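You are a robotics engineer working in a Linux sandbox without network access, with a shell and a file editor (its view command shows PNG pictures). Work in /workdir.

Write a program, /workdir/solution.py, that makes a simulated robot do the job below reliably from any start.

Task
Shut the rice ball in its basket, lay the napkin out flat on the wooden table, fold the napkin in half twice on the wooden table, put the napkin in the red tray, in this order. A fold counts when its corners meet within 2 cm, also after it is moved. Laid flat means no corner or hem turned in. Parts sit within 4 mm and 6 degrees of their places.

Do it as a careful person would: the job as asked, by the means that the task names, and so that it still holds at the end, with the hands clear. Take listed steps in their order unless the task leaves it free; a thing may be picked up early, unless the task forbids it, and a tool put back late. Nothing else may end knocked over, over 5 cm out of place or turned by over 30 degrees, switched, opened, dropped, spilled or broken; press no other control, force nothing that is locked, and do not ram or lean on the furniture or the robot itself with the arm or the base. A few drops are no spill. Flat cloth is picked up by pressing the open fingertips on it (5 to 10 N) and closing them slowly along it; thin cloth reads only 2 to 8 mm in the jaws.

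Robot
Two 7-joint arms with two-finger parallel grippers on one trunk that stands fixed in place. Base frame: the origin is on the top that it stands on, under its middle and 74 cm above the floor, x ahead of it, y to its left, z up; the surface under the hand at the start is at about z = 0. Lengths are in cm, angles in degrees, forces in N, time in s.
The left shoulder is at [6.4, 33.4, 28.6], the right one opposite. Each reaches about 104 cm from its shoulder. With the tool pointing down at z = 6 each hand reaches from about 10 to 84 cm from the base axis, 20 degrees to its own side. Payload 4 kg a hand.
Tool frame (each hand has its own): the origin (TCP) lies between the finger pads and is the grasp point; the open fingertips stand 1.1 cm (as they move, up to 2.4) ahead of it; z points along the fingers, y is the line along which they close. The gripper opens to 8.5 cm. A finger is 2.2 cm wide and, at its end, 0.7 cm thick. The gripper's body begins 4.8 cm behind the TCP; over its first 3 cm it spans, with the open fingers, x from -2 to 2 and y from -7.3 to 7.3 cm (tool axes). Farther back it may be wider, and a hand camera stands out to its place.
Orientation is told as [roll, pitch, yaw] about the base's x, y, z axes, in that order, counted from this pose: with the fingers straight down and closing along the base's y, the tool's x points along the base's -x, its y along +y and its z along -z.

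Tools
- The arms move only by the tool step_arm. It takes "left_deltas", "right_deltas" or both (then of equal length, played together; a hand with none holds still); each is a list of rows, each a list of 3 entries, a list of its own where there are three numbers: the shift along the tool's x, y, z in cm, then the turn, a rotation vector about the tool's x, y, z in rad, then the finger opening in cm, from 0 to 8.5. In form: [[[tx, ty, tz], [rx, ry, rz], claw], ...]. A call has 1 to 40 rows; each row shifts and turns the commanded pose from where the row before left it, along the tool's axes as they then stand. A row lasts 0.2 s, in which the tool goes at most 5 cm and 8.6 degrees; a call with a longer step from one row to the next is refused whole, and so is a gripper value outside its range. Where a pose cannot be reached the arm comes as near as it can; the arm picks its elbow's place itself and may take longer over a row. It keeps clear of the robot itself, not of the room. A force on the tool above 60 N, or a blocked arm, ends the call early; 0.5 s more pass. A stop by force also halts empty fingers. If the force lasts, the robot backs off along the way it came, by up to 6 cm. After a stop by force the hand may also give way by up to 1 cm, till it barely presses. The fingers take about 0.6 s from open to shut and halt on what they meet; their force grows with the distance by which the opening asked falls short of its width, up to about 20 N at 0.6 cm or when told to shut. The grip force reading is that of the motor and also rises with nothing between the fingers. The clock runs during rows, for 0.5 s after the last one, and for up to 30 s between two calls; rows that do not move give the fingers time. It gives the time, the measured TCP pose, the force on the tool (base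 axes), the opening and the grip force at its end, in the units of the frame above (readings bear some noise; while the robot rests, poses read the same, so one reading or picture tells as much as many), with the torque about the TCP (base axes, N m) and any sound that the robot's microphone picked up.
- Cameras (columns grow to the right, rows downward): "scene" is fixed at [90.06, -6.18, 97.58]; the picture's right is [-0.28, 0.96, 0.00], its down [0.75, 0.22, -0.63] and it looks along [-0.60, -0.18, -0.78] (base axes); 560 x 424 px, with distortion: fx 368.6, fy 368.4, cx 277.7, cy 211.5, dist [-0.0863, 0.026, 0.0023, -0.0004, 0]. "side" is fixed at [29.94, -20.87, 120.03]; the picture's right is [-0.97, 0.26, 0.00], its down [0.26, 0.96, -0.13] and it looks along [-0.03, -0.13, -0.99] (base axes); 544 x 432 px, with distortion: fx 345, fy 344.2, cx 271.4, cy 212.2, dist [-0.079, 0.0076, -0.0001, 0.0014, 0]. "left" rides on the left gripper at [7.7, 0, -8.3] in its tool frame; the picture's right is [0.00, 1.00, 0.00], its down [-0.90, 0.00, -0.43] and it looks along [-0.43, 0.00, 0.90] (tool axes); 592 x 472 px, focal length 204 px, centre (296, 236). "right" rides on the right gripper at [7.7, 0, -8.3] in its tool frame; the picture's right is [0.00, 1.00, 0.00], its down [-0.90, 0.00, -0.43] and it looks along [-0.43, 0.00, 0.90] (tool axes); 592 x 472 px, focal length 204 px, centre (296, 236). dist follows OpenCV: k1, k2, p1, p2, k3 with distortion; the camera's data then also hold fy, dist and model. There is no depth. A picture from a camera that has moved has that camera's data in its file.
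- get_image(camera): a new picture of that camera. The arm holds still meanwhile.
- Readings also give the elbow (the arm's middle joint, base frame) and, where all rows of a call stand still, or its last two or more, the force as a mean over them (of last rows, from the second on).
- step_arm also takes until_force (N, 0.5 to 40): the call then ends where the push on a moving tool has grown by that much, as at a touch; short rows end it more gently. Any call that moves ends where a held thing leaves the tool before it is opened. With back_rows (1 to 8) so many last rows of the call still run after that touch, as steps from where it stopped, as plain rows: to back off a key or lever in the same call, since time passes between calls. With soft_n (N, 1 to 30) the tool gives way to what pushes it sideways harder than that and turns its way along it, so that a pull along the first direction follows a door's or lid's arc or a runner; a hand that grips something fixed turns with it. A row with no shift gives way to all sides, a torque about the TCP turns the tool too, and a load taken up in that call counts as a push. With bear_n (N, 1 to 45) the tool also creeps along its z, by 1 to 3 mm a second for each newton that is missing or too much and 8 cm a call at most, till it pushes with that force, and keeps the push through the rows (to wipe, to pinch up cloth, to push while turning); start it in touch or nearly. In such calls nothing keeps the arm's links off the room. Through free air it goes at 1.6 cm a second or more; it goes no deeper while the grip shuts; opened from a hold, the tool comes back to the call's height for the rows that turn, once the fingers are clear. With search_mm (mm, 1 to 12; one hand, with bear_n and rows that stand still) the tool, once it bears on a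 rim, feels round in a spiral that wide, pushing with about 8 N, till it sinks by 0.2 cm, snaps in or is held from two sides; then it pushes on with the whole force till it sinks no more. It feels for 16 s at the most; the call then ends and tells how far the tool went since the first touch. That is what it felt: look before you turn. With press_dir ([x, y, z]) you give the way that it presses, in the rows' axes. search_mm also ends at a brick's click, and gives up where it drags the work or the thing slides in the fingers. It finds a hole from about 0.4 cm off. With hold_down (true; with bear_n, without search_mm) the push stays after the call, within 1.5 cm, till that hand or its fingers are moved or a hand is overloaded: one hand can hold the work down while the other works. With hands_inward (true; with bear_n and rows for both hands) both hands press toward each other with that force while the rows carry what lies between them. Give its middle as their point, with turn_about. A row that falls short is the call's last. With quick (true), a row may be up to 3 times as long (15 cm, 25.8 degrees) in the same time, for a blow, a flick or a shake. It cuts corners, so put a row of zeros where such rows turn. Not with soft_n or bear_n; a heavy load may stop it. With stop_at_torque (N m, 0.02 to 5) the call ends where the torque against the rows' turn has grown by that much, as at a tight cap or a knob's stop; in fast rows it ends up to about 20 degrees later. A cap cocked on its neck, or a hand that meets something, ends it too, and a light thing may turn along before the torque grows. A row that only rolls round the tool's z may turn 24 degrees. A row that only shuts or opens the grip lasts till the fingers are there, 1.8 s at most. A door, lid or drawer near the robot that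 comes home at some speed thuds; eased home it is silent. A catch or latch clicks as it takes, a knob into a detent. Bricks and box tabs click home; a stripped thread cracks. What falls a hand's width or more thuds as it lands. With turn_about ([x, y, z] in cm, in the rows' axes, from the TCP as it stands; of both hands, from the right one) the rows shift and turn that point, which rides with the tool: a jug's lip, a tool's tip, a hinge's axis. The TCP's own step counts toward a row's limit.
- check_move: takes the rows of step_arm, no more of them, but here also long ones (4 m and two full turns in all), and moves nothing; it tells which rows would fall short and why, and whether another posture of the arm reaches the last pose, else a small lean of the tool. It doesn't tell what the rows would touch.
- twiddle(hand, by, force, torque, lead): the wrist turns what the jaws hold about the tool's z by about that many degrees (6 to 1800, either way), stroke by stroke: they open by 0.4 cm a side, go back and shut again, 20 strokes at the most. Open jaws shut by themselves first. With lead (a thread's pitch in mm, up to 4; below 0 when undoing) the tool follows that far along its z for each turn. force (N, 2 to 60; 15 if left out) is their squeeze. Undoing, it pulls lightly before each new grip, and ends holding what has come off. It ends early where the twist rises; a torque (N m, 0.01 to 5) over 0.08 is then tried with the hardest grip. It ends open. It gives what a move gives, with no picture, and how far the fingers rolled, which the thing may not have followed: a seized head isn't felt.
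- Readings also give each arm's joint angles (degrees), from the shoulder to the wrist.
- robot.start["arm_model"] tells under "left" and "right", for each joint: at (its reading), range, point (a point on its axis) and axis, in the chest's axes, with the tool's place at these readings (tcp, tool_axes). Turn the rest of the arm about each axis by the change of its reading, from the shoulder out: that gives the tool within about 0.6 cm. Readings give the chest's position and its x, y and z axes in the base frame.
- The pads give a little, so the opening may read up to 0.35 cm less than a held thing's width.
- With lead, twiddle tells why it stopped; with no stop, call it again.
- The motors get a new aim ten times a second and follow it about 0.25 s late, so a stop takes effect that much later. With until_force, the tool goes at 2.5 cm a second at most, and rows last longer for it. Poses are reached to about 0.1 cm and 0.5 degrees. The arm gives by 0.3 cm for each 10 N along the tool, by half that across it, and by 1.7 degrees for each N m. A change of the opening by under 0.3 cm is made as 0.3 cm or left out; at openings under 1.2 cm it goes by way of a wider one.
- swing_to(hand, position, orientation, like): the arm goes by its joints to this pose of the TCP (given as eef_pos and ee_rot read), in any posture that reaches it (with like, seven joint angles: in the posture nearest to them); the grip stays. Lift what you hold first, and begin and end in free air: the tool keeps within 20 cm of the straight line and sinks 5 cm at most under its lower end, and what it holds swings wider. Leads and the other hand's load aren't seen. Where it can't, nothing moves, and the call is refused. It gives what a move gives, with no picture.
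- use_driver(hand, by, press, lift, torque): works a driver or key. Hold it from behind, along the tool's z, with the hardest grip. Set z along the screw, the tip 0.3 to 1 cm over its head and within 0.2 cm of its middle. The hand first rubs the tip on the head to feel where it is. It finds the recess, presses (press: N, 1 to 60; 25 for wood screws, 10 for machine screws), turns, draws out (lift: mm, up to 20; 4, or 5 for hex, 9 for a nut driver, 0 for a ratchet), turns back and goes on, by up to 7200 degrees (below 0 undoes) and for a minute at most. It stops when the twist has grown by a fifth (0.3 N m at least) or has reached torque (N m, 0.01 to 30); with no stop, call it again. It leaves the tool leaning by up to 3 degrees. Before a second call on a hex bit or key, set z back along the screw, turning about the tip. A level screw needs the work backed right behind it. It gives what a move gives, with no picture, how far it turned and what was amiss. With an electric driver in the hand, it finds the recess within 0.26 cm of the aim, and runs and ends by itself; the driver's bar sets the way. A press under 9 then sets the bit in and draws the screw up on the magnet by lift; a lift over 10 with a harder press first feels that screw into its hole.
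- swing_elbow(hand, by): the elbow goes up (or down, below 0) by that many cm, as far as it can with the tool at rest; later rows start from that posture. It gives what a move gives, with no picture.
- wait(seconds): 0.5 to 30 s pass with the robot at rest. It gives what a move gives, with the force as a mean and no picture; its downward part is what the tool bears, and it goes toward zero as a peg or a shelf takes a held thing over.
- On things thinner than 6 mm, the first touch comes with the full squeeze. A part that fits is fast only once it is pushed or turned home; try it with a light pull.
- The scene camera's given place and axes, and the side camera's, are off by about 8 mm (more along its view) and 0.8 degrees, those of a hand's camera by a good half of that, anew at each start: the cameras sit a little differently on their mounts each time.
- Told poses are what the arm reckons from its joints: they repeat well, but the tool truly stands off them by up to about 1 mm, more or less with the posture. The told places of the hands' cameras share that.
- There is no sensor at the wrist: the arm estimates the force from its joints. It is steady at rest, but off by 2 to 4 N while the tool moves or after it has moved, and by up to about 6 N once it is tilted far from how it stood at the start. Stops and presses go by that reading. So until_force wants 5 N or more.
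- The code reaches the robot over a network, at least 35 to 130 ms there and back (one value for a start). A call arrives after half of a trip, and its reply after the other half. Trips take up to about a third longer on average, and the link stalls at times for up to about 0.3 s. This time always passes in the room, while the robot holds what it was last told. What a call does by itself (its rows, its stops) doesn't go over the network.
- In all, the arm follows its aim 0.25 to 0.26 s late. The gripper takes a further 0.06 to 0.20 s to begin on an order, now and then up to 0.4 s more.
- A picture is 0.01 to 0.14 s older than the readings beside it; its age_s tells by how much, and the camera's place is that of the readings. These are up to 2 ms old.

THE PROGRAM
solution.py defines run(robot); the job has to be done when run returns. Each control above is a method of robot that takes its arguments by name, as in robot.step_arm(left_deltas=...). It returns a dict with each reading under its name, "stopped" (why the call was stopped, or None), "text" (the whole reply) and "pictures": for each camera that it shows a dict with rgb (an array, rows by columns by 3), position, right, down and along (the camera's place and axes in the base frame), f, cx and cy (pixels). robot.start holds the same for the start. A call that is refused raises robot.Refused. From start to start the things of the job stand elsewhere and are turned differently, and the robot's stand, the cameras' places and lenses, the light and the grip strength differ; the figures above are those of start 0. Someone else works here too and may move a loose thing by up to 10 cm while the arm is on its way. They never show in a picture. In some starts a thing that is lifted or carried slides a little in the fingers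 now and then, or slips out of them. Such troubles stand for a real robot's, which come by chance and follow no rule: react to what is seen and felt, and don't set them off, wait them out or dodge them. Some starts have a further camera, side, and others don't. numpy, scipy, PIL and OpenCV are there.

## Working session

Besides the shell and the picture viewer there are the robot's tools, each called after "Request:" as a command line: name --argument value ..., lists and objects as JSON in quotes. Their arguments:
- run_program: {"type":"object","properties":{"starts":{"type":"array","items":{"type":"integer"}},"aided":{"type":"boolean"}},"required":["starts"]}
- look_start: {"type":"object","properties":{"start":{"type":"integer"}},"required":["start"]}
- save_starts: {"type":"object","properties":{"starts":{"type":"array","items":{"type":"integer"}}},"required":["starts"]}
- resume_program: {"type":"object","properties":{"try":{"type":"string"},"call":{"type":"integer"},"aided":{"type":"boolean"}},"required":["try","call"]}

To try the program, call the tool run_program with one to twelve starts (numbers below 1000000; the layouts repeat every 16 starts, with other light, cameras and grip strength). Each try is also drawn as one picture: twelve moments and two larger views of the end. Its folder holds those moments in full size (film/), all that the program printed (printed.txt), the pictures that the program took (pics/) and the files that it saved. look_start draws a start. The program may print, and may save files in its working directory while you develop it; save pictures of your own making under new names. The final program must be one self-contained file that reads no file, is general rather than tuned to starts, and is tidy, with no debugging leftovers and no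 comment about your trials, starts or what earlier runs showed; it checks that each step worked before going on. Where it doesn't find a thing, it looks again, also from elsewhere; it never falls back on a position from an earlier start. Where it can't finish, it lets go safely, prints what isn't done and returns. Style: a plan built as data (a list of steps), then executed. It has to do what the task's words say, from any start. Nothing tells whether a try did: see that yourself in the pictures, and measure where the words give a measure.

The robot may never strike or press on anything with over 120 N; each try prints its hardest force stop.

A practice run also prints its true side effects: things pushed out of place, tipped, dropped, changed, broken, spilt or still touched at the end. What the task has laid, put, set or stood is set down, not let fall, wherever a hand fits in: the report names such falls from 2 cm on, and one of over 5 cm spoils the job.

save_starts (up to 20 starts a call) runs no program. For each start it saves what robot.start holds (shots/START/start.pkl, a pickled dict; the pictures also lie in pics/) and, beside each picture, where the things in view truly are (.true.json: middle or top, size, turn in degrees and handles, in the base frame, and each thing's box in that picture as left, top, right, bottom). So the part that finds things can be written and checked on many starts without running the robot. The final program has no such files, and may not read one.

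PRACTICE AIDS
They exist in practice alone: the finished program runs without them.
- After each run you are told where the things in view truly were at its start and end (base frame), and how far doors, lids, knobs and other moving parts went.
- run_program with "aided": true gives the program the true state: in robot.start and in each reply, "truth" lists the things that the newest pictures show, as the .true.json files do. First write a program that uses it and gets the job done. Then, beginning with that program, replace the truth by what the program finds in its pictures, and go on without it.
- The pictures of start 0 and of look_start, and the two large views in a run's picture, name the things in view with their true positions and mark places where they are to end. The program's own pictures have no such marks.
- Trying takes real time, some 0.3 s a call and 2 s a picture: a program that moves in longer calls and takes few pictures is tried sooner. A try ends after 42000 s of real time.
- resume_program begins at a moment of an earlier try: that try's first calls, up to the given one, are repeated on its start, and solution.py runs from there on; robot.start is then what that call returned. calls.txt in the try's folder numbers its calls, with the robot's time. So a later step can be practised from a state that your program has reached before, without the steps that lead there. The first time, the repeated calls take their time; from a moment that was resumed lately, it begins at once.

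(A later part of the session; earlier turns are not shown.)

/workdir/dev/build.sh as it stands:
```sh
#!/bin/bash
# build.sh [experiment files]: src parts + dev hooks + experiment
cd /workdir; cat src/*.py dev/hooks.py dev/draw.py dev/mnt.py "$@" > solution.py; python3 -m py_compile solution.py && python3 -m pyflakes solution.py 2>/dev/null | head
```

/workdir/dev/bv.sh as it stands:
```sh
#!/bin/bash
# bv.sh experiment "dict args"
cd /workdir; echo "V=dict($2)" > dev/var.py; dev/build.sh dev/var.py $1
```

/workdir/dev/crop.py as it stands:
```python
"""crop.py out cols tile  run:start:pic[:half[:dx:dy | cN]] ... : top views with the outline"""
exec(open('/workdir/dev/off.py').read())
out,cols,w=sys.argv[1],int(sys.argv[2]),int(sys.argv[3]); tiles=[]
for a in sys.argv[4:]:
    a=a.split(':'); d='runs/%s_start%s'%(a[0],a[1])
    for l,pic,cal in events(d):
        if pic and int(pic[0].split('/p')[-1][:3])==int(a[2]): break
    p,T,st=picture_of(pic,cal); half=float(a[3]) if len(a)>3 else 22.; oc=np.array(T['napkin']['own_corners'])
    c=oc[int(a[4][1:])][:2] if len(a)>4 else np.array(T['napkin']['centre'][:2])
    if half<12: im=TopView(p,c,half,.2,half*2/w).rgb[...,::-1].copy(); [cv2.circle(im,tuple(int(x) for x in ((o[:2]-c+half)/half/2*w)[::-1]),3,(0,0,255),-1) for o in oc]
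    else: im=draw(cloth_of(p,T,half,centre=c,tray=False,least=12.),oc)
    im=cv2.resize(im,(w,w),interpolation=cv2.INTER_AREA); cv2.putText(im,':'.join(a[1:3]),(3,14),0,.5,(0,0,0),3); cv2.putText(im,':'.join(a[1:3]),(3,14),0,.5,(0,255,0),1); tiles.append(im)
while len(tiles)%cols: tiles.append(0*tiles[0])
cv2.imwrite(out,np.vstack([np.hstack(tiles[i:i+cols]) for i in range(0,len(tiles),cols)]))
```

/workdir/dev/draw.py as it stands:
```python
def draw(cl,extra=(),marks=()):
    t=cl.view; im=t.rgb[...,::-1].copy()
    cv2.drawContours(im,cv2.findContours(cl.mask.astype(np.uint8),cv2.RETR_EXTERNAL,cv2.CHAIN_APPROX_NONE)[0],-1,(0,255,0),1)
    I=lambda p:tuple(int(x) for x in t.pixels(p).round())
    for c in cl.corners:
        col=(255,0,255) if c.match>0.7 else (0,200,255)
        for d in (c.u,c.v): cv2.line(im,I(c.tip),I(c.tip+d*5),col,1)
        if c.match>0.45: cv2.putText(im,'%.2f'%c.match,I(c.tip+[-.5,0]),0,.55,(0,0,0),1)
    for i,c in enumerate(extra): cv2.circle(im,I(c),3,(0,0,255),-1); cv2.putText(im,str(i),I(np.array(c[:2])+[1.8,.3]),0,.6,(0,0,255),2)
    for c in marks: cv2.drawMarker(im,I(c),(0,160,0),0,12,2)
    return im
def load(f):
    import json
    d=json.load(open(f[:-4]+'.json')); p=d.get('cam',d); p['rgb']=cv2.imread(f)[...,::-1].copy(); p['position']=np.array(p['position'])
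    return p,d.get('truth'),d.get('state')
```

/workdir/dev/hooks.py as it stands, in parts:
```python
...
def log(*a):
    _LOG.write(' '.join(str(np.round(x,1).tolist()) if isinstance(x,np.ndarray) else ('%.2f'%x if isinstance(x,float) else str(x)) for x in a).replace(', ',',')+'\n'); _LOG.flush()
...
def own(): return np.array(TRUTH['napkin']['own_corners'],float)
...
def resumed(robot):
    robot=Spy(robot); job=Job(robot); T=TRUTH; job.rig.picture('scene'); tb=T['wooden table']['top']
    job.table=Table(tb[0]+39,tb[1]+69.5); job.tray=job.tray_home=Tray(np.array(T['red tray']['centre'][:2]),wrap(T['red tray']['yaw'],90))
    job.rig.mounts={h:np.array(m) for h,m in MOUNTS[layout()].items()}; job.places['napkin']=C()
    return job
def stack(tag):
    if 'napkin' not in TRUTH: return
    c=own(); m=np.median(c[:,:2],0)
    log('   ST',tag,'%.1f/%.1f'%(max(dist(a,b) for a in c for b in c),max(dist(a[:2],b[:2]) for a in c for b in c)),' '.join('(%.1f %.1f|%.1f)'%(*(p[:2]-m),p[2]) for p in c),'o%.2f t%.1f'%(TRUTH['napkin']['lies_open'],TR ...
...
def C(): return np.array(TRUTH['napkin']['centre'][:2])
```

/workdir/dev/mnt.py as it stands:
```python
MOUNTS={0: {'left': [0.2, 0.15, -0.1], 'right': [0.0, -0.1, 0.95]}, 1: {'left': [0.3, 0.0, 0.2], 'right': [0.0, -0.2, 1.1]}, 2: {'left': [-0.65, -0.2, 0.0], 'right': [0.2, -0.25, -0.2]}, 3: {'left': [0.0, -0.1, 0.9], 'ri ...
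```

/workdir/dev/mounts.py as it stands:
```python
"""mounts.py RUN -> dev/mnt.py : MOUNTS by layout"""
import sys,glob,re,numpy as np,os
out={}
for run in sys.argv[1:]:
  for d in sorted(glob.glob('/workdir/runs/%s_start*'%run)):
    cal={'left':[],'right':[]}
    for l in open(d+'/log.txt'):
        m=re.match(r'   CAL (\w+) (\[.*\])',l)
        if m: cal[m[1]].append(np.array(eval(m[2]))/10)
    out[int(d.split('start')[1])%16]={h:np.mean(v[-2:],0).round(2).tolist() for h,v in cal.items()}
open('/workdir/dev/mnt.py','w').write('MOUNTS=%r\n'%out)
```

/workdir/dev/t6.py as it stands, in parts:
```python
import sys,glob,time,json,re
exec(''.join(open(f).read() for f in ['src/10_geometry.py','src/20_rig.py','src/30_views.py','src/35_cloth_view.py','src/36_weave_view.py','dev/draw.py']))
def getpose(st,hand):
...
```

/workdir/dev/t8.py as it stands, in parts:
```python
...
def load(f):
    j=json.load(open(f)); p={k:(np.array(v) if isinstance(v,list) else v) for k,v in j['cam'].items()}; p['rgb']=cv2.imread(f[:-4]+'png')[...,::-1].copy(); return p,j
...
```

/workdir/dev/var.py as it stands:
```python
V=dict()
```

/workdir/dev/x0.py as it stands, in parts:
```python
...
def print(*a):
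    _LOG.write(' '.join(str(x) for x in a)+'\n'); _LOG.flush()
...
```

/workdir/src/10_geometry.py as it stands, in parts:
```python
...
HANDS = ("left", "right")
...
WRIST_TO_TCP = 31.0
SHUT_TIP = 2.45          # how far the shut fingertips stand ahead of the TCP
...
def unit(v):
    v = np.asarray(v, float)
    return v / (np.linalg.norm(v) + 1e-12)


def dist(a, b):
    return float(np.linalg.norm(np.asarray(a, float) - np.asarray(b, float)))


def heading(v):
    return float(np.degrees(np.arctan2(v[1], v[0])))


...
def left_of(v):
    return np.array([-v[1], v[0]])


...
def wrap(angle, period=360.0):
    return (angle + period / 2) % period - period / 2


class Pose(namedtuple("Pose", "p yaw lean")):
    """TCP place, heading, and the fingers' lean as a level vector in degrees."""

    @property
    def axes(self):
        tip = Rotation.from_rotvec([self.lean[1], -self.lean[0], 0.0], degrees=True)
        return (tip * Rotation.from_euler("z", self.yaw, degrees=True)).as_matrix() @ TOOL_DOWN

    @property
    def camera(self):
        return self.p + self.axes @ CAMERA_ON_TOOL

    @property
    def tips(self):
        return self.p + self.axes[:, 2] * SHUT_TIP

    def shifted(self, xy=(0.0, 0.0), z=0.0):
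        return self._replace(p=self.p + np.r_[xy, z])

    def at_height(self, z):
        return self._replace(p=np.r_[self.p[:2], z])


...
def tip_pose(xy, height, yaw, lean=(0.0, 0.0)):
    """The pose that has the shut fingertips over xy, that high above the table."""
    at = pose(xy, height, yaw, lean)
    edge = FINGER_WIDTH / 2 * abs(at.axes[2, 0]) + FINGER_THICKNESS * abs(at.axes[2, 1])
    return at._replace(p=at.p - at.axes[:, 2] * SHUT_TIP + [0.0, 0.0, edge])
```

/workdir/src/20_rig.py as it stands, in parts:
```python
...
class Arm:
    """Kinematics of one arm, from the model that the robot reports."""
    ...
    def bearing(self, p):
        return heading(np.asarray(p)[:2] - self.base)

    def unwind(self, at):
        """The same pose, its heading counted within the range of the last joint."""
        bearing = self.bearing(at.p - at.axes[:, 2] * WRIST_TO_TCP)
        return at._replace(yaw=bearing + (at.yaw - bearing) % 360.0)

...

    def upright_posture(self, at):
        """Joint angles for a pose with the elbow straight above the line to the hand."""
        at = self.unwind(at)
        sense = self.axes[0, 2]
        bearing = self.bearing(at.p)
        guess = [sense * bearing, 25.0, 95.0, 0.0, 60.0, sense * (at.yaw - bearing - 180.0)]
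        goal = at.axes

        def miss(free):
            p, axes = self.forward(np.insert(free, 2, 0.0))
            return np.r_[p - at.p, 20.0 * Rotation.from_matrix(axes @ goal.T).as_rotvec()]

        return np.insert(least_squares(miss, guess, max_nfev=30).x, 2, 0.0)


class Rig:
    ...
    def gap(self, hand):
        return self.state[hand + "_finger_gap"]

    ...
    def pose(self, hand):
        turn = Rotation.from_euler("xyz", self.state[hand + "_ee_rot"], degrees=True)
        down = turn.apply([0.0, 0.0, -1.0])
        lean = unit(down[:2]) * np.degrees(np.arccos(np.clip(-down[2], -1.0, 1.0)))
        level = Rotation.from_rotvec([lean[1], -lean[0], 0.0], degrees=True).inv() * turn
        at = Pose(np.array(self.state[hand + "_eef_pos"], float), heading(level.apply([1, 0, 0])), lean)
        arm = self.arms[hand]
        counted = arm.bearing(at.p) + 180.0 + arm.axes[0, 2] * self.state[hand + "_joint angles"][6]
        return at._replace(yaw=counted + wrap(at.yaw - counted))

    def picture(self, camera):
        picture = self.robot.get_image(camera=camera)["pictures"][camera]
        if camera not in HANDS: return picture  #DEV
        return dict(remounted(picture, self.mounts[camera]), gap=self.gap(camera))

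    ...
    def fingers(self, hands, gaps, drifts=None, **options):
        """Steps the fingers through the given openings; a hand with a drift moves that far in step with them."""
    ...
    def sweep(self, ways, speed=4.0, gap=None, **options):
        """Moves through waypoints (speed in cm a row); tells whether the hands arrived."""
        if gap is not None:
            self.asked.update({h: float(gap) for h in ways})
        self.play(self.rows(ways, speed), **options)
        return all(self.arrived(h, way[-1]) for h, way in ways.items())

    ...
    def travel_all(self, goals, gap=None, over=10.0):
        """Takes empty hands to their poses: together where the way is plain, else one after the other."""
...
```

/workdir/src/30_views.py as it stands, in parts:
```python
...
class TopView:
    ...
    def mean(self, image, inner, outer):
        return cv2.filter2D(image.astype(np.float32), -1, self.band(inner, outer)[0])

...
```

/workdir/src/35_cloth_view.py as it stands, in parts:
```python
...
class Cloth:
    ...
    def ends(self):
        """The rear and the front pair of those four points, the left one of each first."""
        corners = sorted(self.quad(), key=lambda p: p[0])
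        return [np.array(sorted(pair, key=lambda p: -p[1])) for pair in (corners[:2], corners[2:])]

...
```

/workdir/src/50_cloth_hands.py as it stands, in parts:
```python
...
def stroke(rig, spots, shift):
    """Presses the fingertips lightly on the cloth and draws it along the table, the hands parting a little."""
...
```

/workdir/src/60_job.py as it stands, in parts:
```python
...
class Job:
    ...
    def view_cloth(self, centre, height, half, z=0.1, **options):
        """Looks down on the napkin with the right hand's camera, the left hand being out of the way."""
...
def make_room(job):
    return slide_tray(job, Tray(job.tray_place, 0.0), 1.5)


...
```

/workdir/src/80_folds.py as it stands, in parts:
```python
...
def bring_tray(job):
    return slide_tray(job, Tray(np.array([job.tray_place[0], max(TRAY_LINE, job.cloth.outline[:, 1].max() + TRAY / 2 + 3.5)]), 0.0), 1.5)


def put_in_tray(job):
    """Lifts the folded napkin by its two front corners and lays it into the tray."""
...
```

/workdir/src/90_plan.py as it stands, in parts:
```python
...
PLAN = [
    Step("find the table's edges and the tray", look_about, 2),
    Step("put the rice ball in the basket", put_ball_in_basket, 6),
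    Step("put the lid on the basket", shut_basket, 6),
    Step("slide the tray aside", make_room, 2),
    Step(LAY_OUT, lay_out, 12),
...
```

View /workdir/runs/058_start128/film.png

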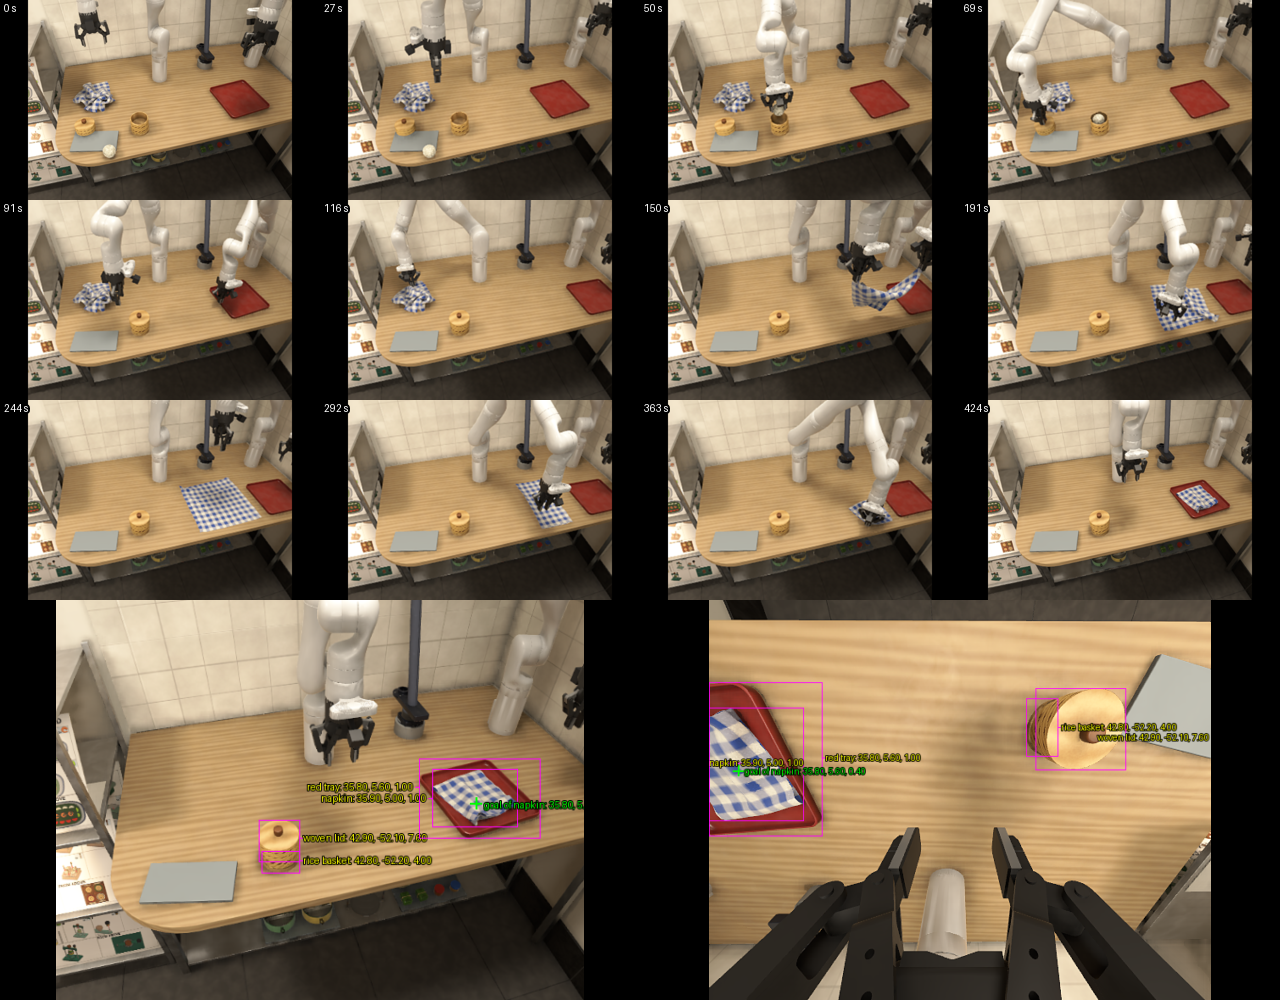

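```bash
cd /workdir && F=""; for s in 128 129 130 131 133 134; do n=$(grep -B12 'STEP put_in_tray' runs/058_start$s/log.txt | grep -oE '^#[0-9]+ pic right' | tail -1 | grep -oE '[0-9]+'); F="$F 058:$s:$n:11.9"; done; for s in 132 141 142 143; do n=$(grep -oE '^#[0-9]+ pic right' runs/058_start$s/log.txt | tail -1 | grep -oE '[0-9]+'); F="$F 058:$s:$n:21"; done; F="$F 058:135:225:14 058:140:165:14"; echo $F; python3 dev/crop.py v/a.png 4 330 $F
```

```text
058:128:222:11.9 058:129:277:11.9 058:130:234:11.9 058:131:262:11.9 058:133:225:11.9 058:134:236:11.9 058:132:249:21 058:141:234:21 058:142:207:21 058:143:241:21 058:135:225:14 058:140:165:14
```

View /workdir/v/a.png

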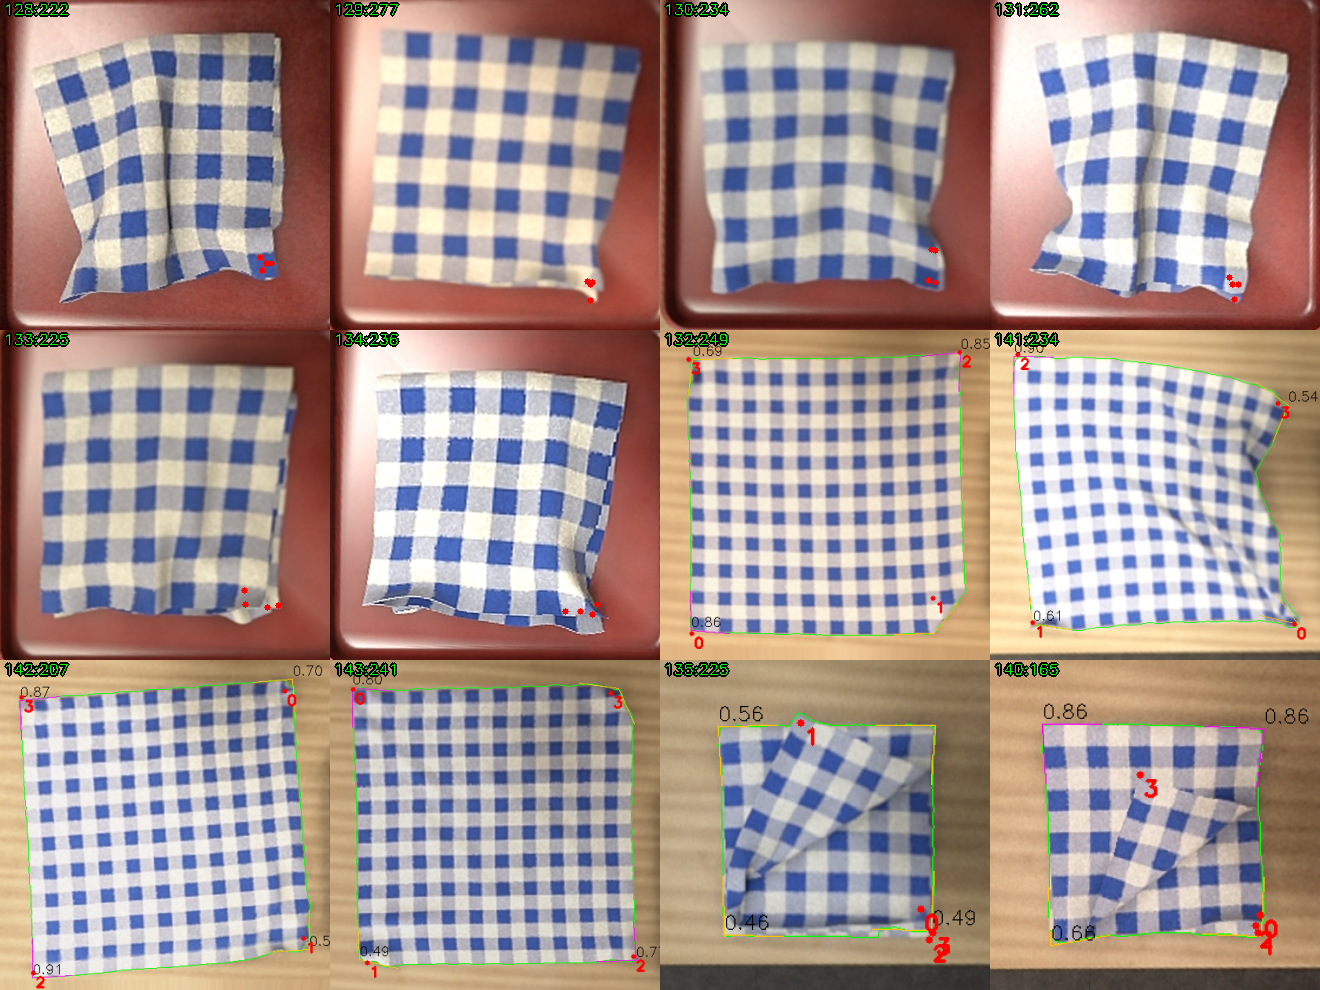

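```bash
cd /workdir && F=""; for s in 128 129 130 131 132 133 134 135 140 141 142 143; do n=$(sed '/TRUE/q' runs/058_start$s/log.txt | grep -oE '^#[0-9]+ pic right' | tail -1 | grep -oE '[0-9]+'); F="$F 058:$s:$n:22"; done; python3 dev/crop.py v/a.png 4 300 $F; for s in 128 129 132 141 142 143; do echo == $s; sed '/TRUE/q' runs/058_start$s/log.txt | grep -E '^   (Q|A|D|CORNER|PINCH|TIGHT) ' | cut -c4-70 | tr '\n' ';'; echo; done
```

```text
== 128
Q [3.4,-74.1] blue 0;PINCH [0.23] bias [1.9];A 0.40 (0,1) way -1;CORNER left [35.5,-7.5] [0.9,-0.6];PINCH [0.19] bias [-1.0];TIGHT to 40.92 most 42.00 stopped in row 17 (right hand) [0.15,0.23;D [(0.87,(1,1)),(0.65,(0,0))];CORNER right [38.0,-5.1] [-1.8,-0.5];PINCH [0.15] bias [2.1];TIGHT to 31.56 most 33.20 stopped in row 14 (left hand): [0.15,0.11;
== 129
Q [13.6,-63.9] blue 0;PINCH [0.2] bias [0.5];A 0.89 (1,0) way 1;CORNER left [38.0,-3.5] [-0.2,-0.7];PINCH [0.15] bias [0.3];TIGHT to 41.95 most 42.00 None [0.13,0.2];D [(0.5,(0,0)),(0.43,(1,1))];CORNER right [31.9,-6.5] [1.7,-2.2];PINCH [0.13] bias [0.6];TIGHT to 33.14 most 33.20 None [0.13,0.13];
== 132
Q [14.3,-69.1] blue 1;PINCH [0.22] bias [1.5];A 0.29 (0,1) way 1;CORNER left [39.3,-9.1] [0.5,3.5];PINCH [0.85] bias [-0.4];TIGHT to 41.58 most 42.00 stopped in row 18 (right hand) [0.85,0.22;D [(0.91,(0,0))];CORNER right [33.4,-3.0] [1.1,-0.5];PINCH [0.18] bias [0.8];TIGHT to 33.05 most 33.20 None [0.85,0.18];
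== 141
Q [4.3,-71.9] blue 0;PINCH [1.12] bias [1.5];A 0.85 (0,1) way -1;CORNER left [42.0,-5.9] [1.3,-2.4];PINCH [0.2] bias [-0.7];TIGHT to 42.05 most 42.00 None [0.2,1.08];D [(0.83,(1,1)),(np.float64(0.02),(1,1))];CORNER right [37.7,-6.3] [0.4,-2.3];PINCH [0.2] bias [-0.1];TIGHT to 31.75 most 33.20 stopped in row 13 (left hand): [0.2,0.2];
== 142
Q [5.9,-69.4] blue 0;PINCH [0.19] bias [1.6];A 0.90 (0,1) way -1;CORNER left [36.9,-6.6] [1.2,-0.7];PINCH [0.15] bias [1.7];TIGHT to 41.79 most 42.00 None [0.15,0.19];D [(0.93,(0,0))];CORNER right [33.9,-14.7] [-1.4,0.4];PINCH [0.12] bias [0.9];TIGHT to 32.58 most 33.20 stopped in row 9 (left hand):  [0.15,0.15;
== 143
Q [3.4,-79.7] blue 0;PINCH [0.2] bias [2.3];A 0.71 (1,1) way 1;CORNER left [34.0,-12.0] [-1.2,-0.6];PINCH [0.92] bias [0.4];TIGHT to 38.09 most 42.00 stopped in row 19 (left hand): [0.24,0.2];D [(0.54,(0,1)),(np.float64(0.37),(1,0)),(np.float64(0.32),(0,0))];CORNER right [30.5,-4.4] [-3.3,-1.0];PINCH [0.16] bias [-0.7];TIGHT to 26.97 most 33.20 stopped in row 8 (right hand): [0.24,0.16;
```

View /workdir/v/a.png

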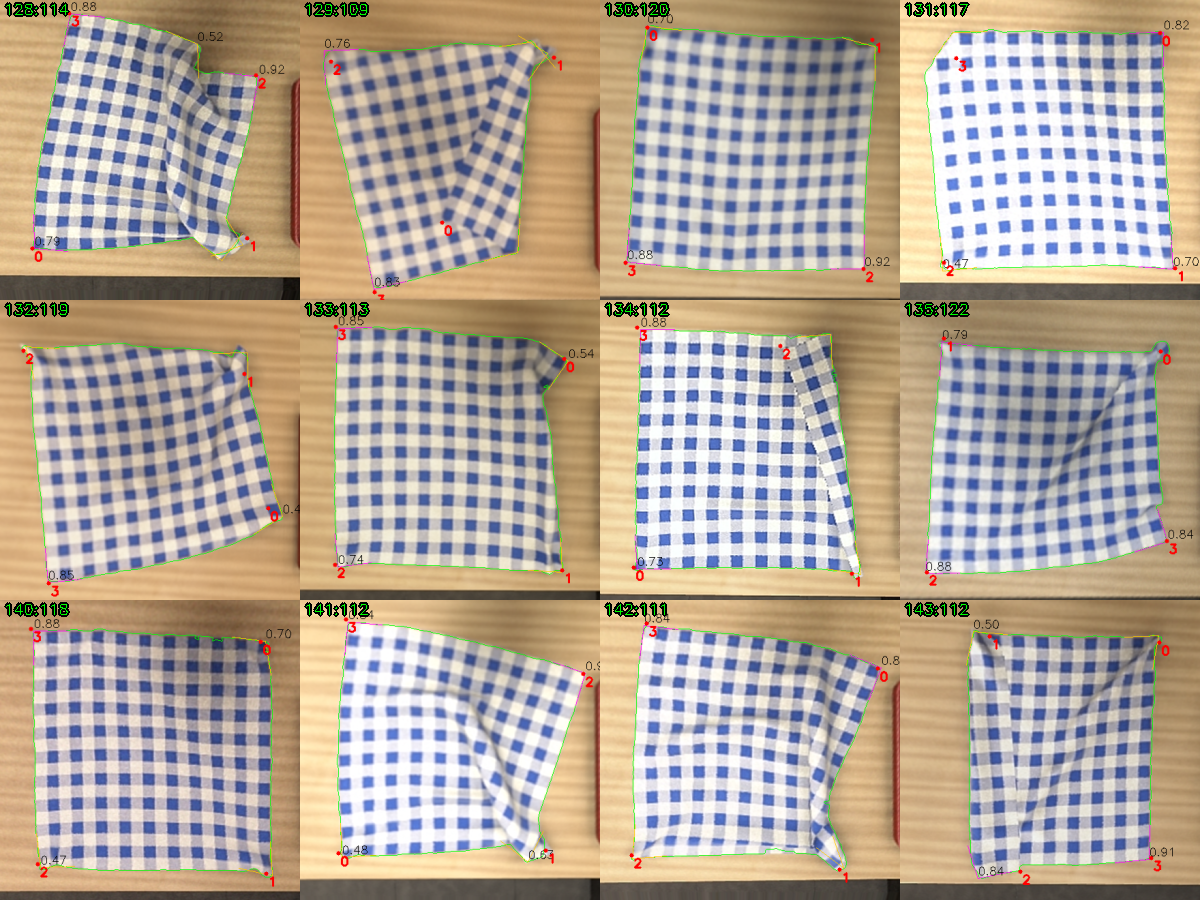

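```bash
cd /workdir && for s in 141 142 143; do echo == $s; sed -n '/TRUE/,$p' runs/058_start$s/log.txt | grep -E '^   (Q|A|D|CORNER|PINCH|TIGHT|HEMS) |STEP|!! (stop|[a-z]* ?fell|.*left the)' | sed 's/ bias.*//; s/stopped in row.*\[0/stop [0/; s/np.float64//g' | cut -c1-130 | tr -s ' ' | tr '\n' ';' | sed 's/STEP/\n/g'; echo; done; F=""; for s in 141 142 143; do for n in $(grep -B8 'STEP lay_out' runs/058_start$s/log.txt | grep -oE '^#[0-9]+ pic right' | grep -oE '[0-9]+' | sed -n 2,4p); do F="$F 058:$s:$n:22"; done; done; python3 dev/crop.py v/a.png 3 300 $F
```

```text
== 141

 lay_out False t=198 call 112; HEMS [8.4,4.9,1.5,9.0] [[19.0,-20.2],[53.0,-21.4],[53.2,8.0],[26.4,14.1]] ((7.248585756113528),0,1); CORNER left [18.8,-20.4] [-3.2,-1.0]; CORNER right [53.3,-21.4] [-5.3,-6.1]; PINCH [0.16,0.16]; TIGHT to 32.58 most 33.20 None [0.16,0.16];
 lay_out False t=275 call 144; HEMS [7.9,8.6,8.7,2.3] [[15.9,-25.0],[50.8,-22.5],[48.5,12.6],[13.8,8.4]] []; Q [47.5,3.6] blue 0; PINCH [0.2]; A -0.08 (1,1) way 1; CORNER left [39.3,-5.8] [0.9,-0.3]; PINCH [0.28]; TIGHT to 41.88 most 42.00 None [0.28,0.2]; D [(0.74,(0,1))]; CORNER right [27.5,-6.2] [-0.7,-4.4]; PINCH [0.0]; CORNER right [27.5,-6.2] None;
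 lay_out False t=353 call 185; Q [51.4,-17.7] blue 0; PINCH [0.0];
 lay_out False t=375 call 195; Q [46.3,-22.0] blue 0; PINCH [0.24]; A 0.20 (0,1) way -1; CORNER left [38.3,-9.2] [-2.9,3.9]; PINCH [0.2];#215 t=428.5 step_ L [51.2,12.8,32.4] [0,0,90] g0.20/27 F[0,-3,0] el[24,29,66] j7=61 R [51.4,-26.8,32.4] [0,0,-168] g0.28/28 F[-1,; TIGHT to 39.54 most 42.00 stop [0.2,0.28]; D [(0.87,(1,0))]; CORNER right [41.6,-9.2] [-2.3,-4.0]; PINCH [0.12];#229 t=454.9 step_ L [13.6,8.9,38.6] [14,14,46] g0.20/28 F[0,-4,0] el[5,34,71] j7=83 R [13.7,-23.2,38.5] [19,-18,132] g0.12/28 F[-; TIGHT to 32.14 most 33.20 stop [0.2,0.12];
 lay_out False t=466 call 234;
== 142

 lay_out False t=196 call 111; HEMS [2.4,-0.7,8.2,8.4] [[53.4,-23.3],[54.8,7.7],[25.1,12.8],[19.3,-21.4]] ((6.515699686876825),-1,0); CORNER left [19.0,-21.6] [-1.7,3.7]; CORNER right [53.3,-23.2] [-5.0,1.2]; PINCH [0.0,0.15]; CORNER left [19.0,-21.6] [16.6,7.8]; CORNER right [53.3,-23.2] None;
 lay_out False t=242 call 131; HEMS [0.5,8.4,6.7,2.5] [[54.8,7.3],[24.5,13.3],[20.5,-20.8],[50.2,-21.9]] ((5.733306926467534),2,3); CORNER left [20.6,-20.6] [0.7,-2.0]; CORNER right [50.6,-21.4] [0.2,-4.7]; PINCH [0.19,0.19];#143 t=264.9 step_ L [59.1,5.9,38.1] [0,0,135] g0.19/43 F[-1,-1,-1] el[34,21,58] j7=15 R [59.1,-20.2,37.9] [0,0,-135] g0.19/43 F[0; TIGHT to 26.03 most 33.20 stop [0.19,0.19];
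 lay_out False t=276 call 148; HEMS [7.7,2.0,5.9,2.2] [[18.9,-20.5],[47.2,-21.2],[48.1,8.5],[19.3,6.9]] ((5.780871204665153),2,1); CORNER left [48.1,9.0] [0.1,-2.1]; CORNER right [47.2,-21.2] None; PINCH [0.0,0.78]; CORNER left [48.1,9.0] [-11.8,-11.7]; CORNER right [47.2,-21.2] [-13.1,9.5]; PINCH [0.19,0.31];#168 t=306.8 step_ L [13.3,4.8,38.0] [4,4,45] g0.19/42 F[-1,-3,0] el[5,34,71] j7=67 R [13.7,-18.8,38.2] [13,-14,134] g0.19/43 F[0,; TIGHT to 23.63 most 33.20 stop [0.19,0.19];
 lay_out False t=321 call 175; HEMS [2.7,6.2,2.0,2.6] [[52.0,4.9],[19.1,2.7],[25.1,-20.8],[54.4,-21.8]] ((6.2412662822361),0,1); CORNER left [52.2,5.2] [3.4,-0.1]; CORNER right [19.1,2.6] [3.9,2.1]; PINCH [0.25,0.12];#185 t=340.1 step_ L [59.0,8.6,38.0] [0,0,134] g0.25/43 F[-1,1,0] el[31,20,60] j7=24 R [58.8,-22.8,38.0] [0,0,-135] g0.12/43 F[1,2; TIGHT to 31.47 most 33.20 stop [0.25,0.12];
 lay_out False t=379 call 207;
== 143

 lay_out False t=194 call 112; HEMS [5.1,8.4,9.1,4.4] [[19.2,-20.3],[55.2,-19.5],[52.5,5.4],[20.2,7.3]] ((7.380140890953115),0,1); CORNER left [19.3,-20.3] [0.8,-0.3]; CORNER right [55.5,-19.7] [-1.0,1.9]; PINCH [0.2,0.16]; TIGHT to 32.91 most 33.20 None [0.2,0.16];
 lay_out False t=243 call 130; Q [35.6,-22.1] blue 0; PINCH [0.2]; A 0.42 (1,0) way 1; CORNER left [27.7,-4.8] [1.6,2.0]; PINCH [0.2]; TIGHT to 41.90 most 42.00 None [0.2,0.2]; D [(0.94,(0,0))]; CORNER right [38.3,-12.0] [0.3,1.8]; PINCH [0.2]; TIGHT to 32.65 most 33.20 None [0.2,0.2];
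 lay_out False t=334 call 175; HEMS [7.9,9.0,8.2,2.4] [[16.4,-23.1],[51.0,-20.2],[47.1,14.1],[17.0,11.5]] ((8.308720107713176),0,1); CORNER left [16.2,-23.3] [-0.2,0.8]; CORNER right [51.2,-20.3] [-0.2,0.8]; PINCH [0.2,0.12]; TIGHT to 33.16 most 33.20 None [0.2,0.12];
 lay_out False t=409 call 209; HEMS [8.3,3.1,7.0,8.7] [[53.4,-24.4],[54.1,8.8],[19.6,11.3],[18.4,-23.6]] ((8.390978864625607),-1,0); CORNER left [18.4,-23.9] [-0.1,1.5]; CORNER right [53.8,-24.8] [-0.4,1.2]; PINCH [0.12,0.16]; TIGHT to 33.08 most 33.20 None [0.12,0.16];
 lay_out False t=476 call 241;
```

View /workdir/v/a.png

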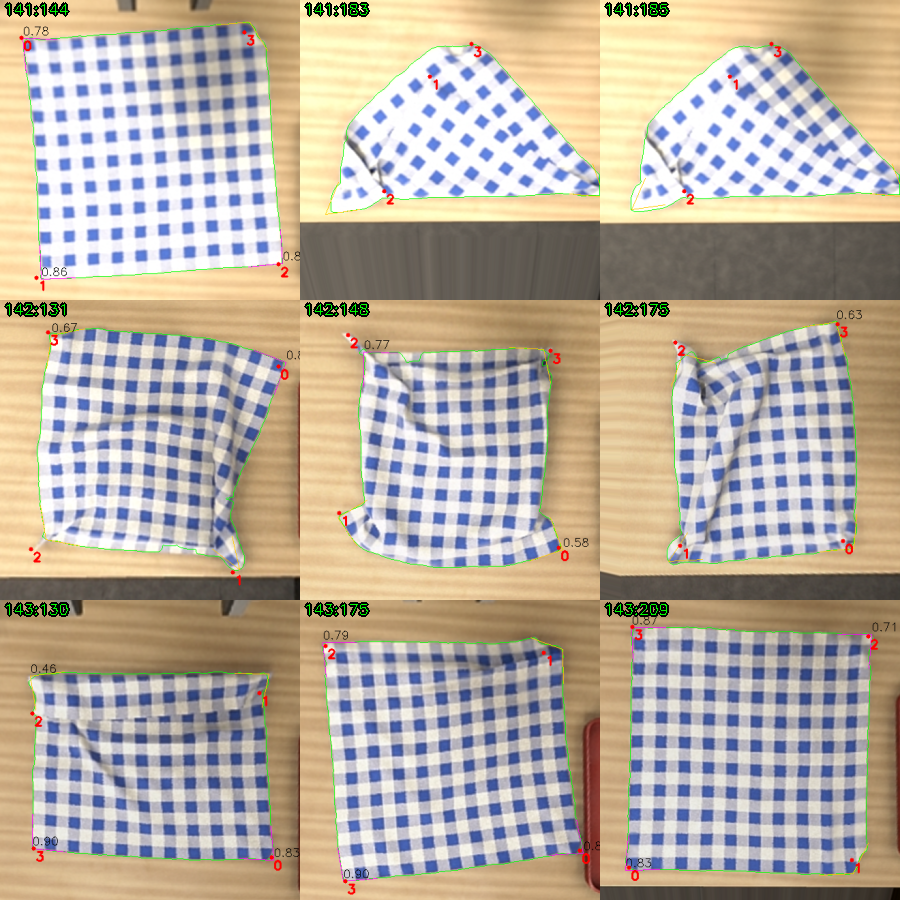

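```bash
cd /workdir
python3 - <<'E'
import re
s=open('src/20_rig.py').read()
old=s[s.index('    def unwind(self, at):'):s.index('    def upright_posture')]
new='''    def elbow(self, at):
        """The wrist's and the elbow's place for a pose, with the elbow straight above the line to the wrist."""
        wrist = at.p - at.axes[:, 2] * WRIST_TO_TCP
        out = wrist - self.shoulder
        far, upper, fore = np.linalg.norm(out), dist(*self.points[[1, 3]]), dist(*self.points[[3, 5]])
        rise = np.arcsin(out[2] / far) + np.arccos(np.clip((upper ** 2 + far ** 2 - fore ** 2) / (2 * upper * far), -1, 1))
        return wrist, self.shoulder + upper * np.r_[unit(out[:2]) * np.cos(rise), np.sin(rise)]

    def stop(self, at):
        """The heading at which the last joint would stand at its stop."""
        wrist, elbow = self.elbow(at)
        return self.bearing(wrist) + wrap(heading(at.tilt.inv().apply(wrist - elbow)) - self.bearing(wrist))

    def unwind(self, at):
        """The same pose, its heading counted within the range of the last joint."""
        stop = self.stop(at)
        return at._replace(yaw=stop + (at.yaw - stop) % 360.0)

    def wrist_room(self, at):
        """Degrees left before the last joint's stop; the heading is taken as it is counted."""
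        return 175.0 - abs(at.yaw - self.stop(at) - 180.0)

    def cramped(self, at):
        """Whether the wrist is too near the shoulder, or the elbow swings out toward the walls behind and on the left."""
        wrist, elbow = self.elbow(at)
        reach = (elbow - self.shoulder)[:2] @ unit(wrist[:2] - self.base)
        return dist(wrist, self.shoulder) < 25.5 or reach < -9.0 or elbow[1] > abs(self.base[1]) + 1.5

'''
s=s.replace(old,new)
s=s.replace('''        bearing = self.bearing(at.p)
        guess = [sense * bearing, 25.0, 95.0, 0.0, 60.0, sense * (at.yaw - bearing - 180.0)]''','''        guess = [sense * self.bearing(at.p), 25.0, 95.0, 0.0, 60.0, sense * (at.yaw - self.stop(at) - 180.0)]''')
s=s.replace("counted = arm.bearing(at.p) + 180.0","counted = arm.stop(at) + 180.0")
open('src/20_rig.py','w').write(s)
s=open('src/10_geometry.py').read()
s=s.replace('''    @property
    def axes(self):
        tip = Rotation.from_rotvec([self.lean[1], -self.lean[0], 0.0], degrees=True)
        return (tip * Rotation''','''    @property
    def tilt(self):
        return Rotation.from_rotvec([self.lean[1], -self.lean[0], 0.0], degrees=True)

    @property
    def axes(self):
        return (self.tilt * Rotation''')
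open('src/10_geometry.py','w').write(s)
E
cat > /tmp/k.py <<'E'
exec(open('/workdir/dev/off.py').read()); import pickle
st=pickle.load(open('shots/0/start.pkl','rb'))
for h,s in (('left',1),('right',-1)):
    a=Arm(st,h); print(h,[np.round(r).tolist() for r in st['arm_model'][h]['range']])
    for F in (55.5,50.5):
      for x,z,L,b,yaw in ((F+2.8,-.3,50,0,0),(F-13,10,55,5,90),(F-29.8,.6,40,12,180),(F-29.8,.6,40,20,180)):
        at=tip_pose((x,-4.5+s*6.65),z,-s*yaw,(-b,-s*L)); u=a.unwind(at); w,e=a.elbow(at)
        print(round(x),'yaw',round(u.yaw),'room',round(a.wrist_room(u)),'cr',a.cramped(at),round(dist(w,a.shoulder),1),np.round(e),np.round(a.upright_posture(at)))
E
python3 /tmp/k.py; grep -h 'TABLE' runs/058_*/log.txt | tr -d '\n'
```

```text
left [[-175.0, 175.0], [-126.0, 126.0], [-175.0, 175.0], [2.0, 145.0], [-175.0, 175.0], [-117.0, 117.0], [-175.0, 175.0]]
58 yaw 360 room 47 cr False 53.0 [43. 29. 49.] [   6.   61.    0.   89.  -71.   54. -128.]
42 yaw 270 room 146 cr False 39.2 [34. 30. 60.] [  5.  43.   0. 118. -77.  58. -29.]
26 yaw 180 room 94 cr False 27.9 [35. 23. 58.] [ 20.  47.   0. 139. -99.  42.  81.]
26 yaw 180 room 113 cr False 32.0 [36. 23. 57.] [ 18.  48.   0. 131. -81.  45.  63.]
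53 yaw 360 room 56 cr False 48.1 [41. 29. 51.] [   6.   58.    0.  100.  -78.   51. -119.]
38 yaw 270 room 154 cr False 34.2 [33. 30. 61.] [  6.  40.   0. 127. -82.  56. -21.]
21 yaw 180 room 80 cr True 23.3 [35. 20. 57.] [  24.   48.    0.  147. -113.   46.   95.]
21 yaw 180 room 100 cr False 27.3 [36. 22. 56.] [ 21.  49.   0. 140. -93.  45.  76.]
right [[-175.0, 175.0], [-126.0, 126.0], [-175.0, 175.0], [2.0, 145.0], [-175.0, 175.0], [-117.0, 117.0], [-175.0, 175.0]]
58 yaw 0 room 49 cr False 52.9 [ 43. -36.  49.] [  -4.   61.    0.   89.  -64.   58. -126.]
42 yaw 90 room 147 cr False 39.4 [ 34. -37.  60.] [ -8.  43.   0. 117. -65.  62. -27.]
26 yaw 180 room 89 cr False 26.2 [ 37. -32.  57.] [  1.  47.   0. 142. -84.  40.  86.]
26 yaw 180 room 109 cr False 30.4 [ 37. -32.  57.] [  1.  48.   0. 134. -67.  44.  66.]
53 yaw 0 room 58 cr False 47.9 [ 42. -36.  51.] [  -5.   58.    0.  100.  -69.   55. -117.]
38 yaw 90 room 155 cr False 34.5 [ 33. -37.  61.] [ -9.  40.   0. 126. -67.  59. -20.]
21 yaw 180 room 70 cr True 21.2 [ 38. -32.  56.] [  1.  50.   0. 151. -99.  40. 105.]
21 yaw 180 room 94 cr True 25.5 [ 38. -32.  56.] [  2.  50.   0. 143. -78.  41.  81.]
   TABLE [0.3,0.2]   TABLE [0.5,0.5]   TABLE [0.2,-0.3]   TABLE [0.9,0.4]   TABLE [0.0,0.0]   TABLE [0.0,0.0]   TABLE [0.6,-0.1]   TABLE [0.5,0.7]   TABLE [0.4,-0.0]   TABLE [0.4,0.2]   TABLE [0.3,0.5]   TABLE [0.6,0.2]   TABLE [0.9,0.3]
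```

```bash
cd /workdir && python3 - <<'E'
s=open('src/20_rig.py').read()
s=s.replace('''        wrist, elbow = self.elbow(at)
        return self.bearing(wrist) + wrap(heading(at.tilt.inv().apply(wrist - elbow)) - self.bearing(wrist))
''','''        wrist, elbow = self.elbow(at)
        out = unit(wrist[:2] - self.base)
        forearm = np.r_[out * max((wrist - elbow)[:2] @ out, 10.0), wrist[2] - elbow[2]]
        return heading(out) + wrap(heading(at.tilt.inv().apply(forearm)) - heading(out))
''')
open('src/20_rig.py','w').write(s)
E
cat > dev/face.py <<'E'
SIDE={'left':1,'right':-1}
def flank_pose(rig, hand, xy, height, way, roll, slant):
    """Fingers slanting in from the hand's side of a strip that runs along way, rolled by that much about themselves."""
    inward = -SIDE[hand] * left_of(way)
    for back in range(0, 31, 2):
        at = pose(xy, height, heading(way) - SIDE[hand] * roll, inward * slant - way * back)
        at = at._replace(p=at.p - at.axes[:, 2] * SHUT_TIP)
        if dist(rig.arms[hand].elbow(at)[0], rig.arms[hand].shoulder) > 27.0:
            break
    return at

def fold_over(job, rear, front):
    rig=job.rig; way=unit(front.mean(0)-rear.mean(0)); E,D,L,g=V.get('E',1.3),V.get('D',2.1),V.get('L',50.),V.get('g',5.)
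    inward={h:-SIDE[h]*left_of(way) for h in HANDS}
    take={h:c-way*E+inward[h]*D for h,c in zip(HANDS,front)}; give={h:c+way*(E+V.get('short',0.))+inward[h]*D for h,c in zip(HANDS,rear)}
    z=V.get('z',-.2)
    at=lambda h,out,z: flank_pose(rig,h,take[h]-inward[h]*out,z,way,0.,L)
    ok=rig.travel_all({h:at(h,6.,9.) for h in HANDS},gap=g)
    log('   MARK there',ok); look('hover')
    ok=rig.sweep({h:[at(h,6.,z),at(h,0.,z)] for h in HANDS},2.,until_force=10.)
    log('   MARK in',ok,rig.state['stopped']); stack('in'); look('in')
    rig.fingers(HANDS,[*np.arange(g-1,.9,-1.),0.,0.])
    log('   PINCH',[rig.gap(h) for h in HANDS]); stack('held'); look('held')
    H=V.get('H',10.)
    path=((.02,2.5,15,L),(.15,.62*H,45,L+4),(.33,.92*H,72,L+8),(.5,H,92,L+8),(.67,.9*H,115,L+4),(.85,.58*H,145,L-3),(.97,2.6,170,L-8),(1.,V.get('zend',1.1),180,L-10))
    for part,tag in ((path[:4],'top'),(path[4:],'down')):
        ok=rig.sweep({h:[flank_pose(rig,h,take[h]+(give[h]-take[h])*s,z,way,r,l) for s,z,r,l in part] for h in HANDS},2.)
        log('   MARK',tag,ok); stack(tag); look(tag)
    rig.asked.update({h:2. for h in HANDS}); rig.sweep({h:[rig.pose(h).shifted(z=.5)] for h in HANDS},.3)
    rig.sweep({h:[rig.pose(h).shifted(-inward[h]*3.5),rig.pose(h).shifted(-inward[h]*5,3.),rig.pose(h).shifted(-inward[h]*5,10.)] for h in HANDS},1.5)
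    stack('free'); look('free')
def look(tag):
    if tag in V.get('look',()): log('   SHOT',tag); [JOB[0].rig.picture(c) for c in V.get('cams',('left','scene'))]
JOB=[None]
def slide(job):
    rig=job.rig; rear,front=job.cloth.ends(); way=unit(front.mean(0)-rear.mean(0)); length=np.linalg.norm(front-rear,axis=1)
    shift=job.table.front+V.get('over',4.1)-front[:,0].mean(); side=left_of(way)*V.get('sy',1.2)
    spots={'left':rear[1]+way*V.get('sx',8.)+side,'right':front[1]-way*(shift+1.5)+side}
    stroke(rig,spots,np.array([shift,0.])); stack('slid')
    cloth=job.view_cloth(rear.mean(0)+way*(shift+16),40.,22.,.2); rear,fr=cloth.ends(); way=unit(fr.mean(0)-rear.mean(0))
    front=rear+np.outer(length,way); log('   MARK ends',rear,front,own())
    return rear,front
E
cat > dev/e33.py <<'E'
def run(robot):
    job=JOB[0]=resumed(robot); rig=job.rig; F=job.table.front=None if 0 else 0
E
cat > dev/e33.py <<'E'
def run(robot):
    job=JOB[0]=resumed(robot); rig=job.rig; job.table=job.table._replace(front=job.table.front+.4); F=job.table.front
    if V.get('dry'):
        make_room(job)
        job.view_cloth(np.array([40.,-4.]),40.,22.)
        fold_over(job,np.array([[F-31.3,4.25],[F-31.3,-13.25]]),np.array([[F+3.7,4.25],[F+3.7,-13.25]]))
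        job.view_cloth(np.array([34.,-4.]),30.,22.)
        return
    job.view_cloth(C(),46.,24.,.2); stack('strip')
    fold_over(job,*slide(job))
    log('   VIEW'); job.view_cloth(C(),30.,16.,.3); log('   MARK twice',rig.robot.n)
    if V.get('T'): bring_tray(job); put_in_tray(job)
E
python3 dev/mounts.py 058 >/dev/null; cat dev/mnt.py | cut -c1-200; cat dev/face.py dev/e33.py > /tmp/x.py; dev/bv.sh /tmp/x.py "dry=1,look=('in','top','down'),cams=('scene',)"
```

```text
MOUNTS={0: {'left': [0.25, -0.2, -0.4], 'right': [0.3, -0.25, 0.8]}, 1: {'left': [-0.35, 0.0, -0.2], 'right': [0.25, -0.5, -0.3]}, 2: {'left': [0.2, 0.25, -0.1], 'right': [0.45, -0.2, -0.25]}, 3: {'le
```

Request:
run_program --starts '[140]' --aided true

```text
start 140: the program ran to its end; ended at 73 s after 32 calls; force stops 0; side effects: rice tray was pushed out of place; picture: runs/059_start140/film.png
truly, at the start (base frame, cm): rice basket middle [50.1, -47.3, 4.0], turned -20.0 degrees; sticky rice ball middle [38.7, -60.2, 2.9], turned 66.0 degrees; woven lid middle [41.2, -76.9, 3.6], turned 2.0 degrees; napkin middle [16.5, -79.9, 1.7], its own corners [[21.2, -77.9, 0.1], [23.5, -87.3, 1.8], [14.1, -89.0, 0.1], [4.7, -68.6, 0.4]], 31% lying open; wooden table top [16.5, -22.5, 0.0], turned -90.0 degrees; rice tray top [38.4, 3.4, 0.4], turned 89.0 degrees; red tray middle [38.4, 3.4, 1.0], turned 89.0 degrees; rice board middle [46.2, -66.9, 0.5], turned 96.0 degrees
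truly, at the end (base frame, cm): rice basket middle [50.1, -47.3, 4.0], turned -20.0 degrees; sticky rice ball middle [38.7, -60.2, 2.9], turned 66.0 degrees; woven lid middle [41.2, -76.9, 3.6], turned 2.0 degrees; napkin middle [16.5, -79.9, 1.7], its own corners [[21.2, -77.9, 0.1], [23.5, -87.3, 1.8], [14.1, -89.0, 0.1], [4.7, -68.6, 0.4]], 31% lying open; wooden table top [16.5, -22.5, 0.0], turned -90.0 degrees; rice tray top [39.4, 27.6, 0.4], turned 90.0 degrees; red tray middle [39.4, 27.6, 1.0], turned 90.0 degrees
```

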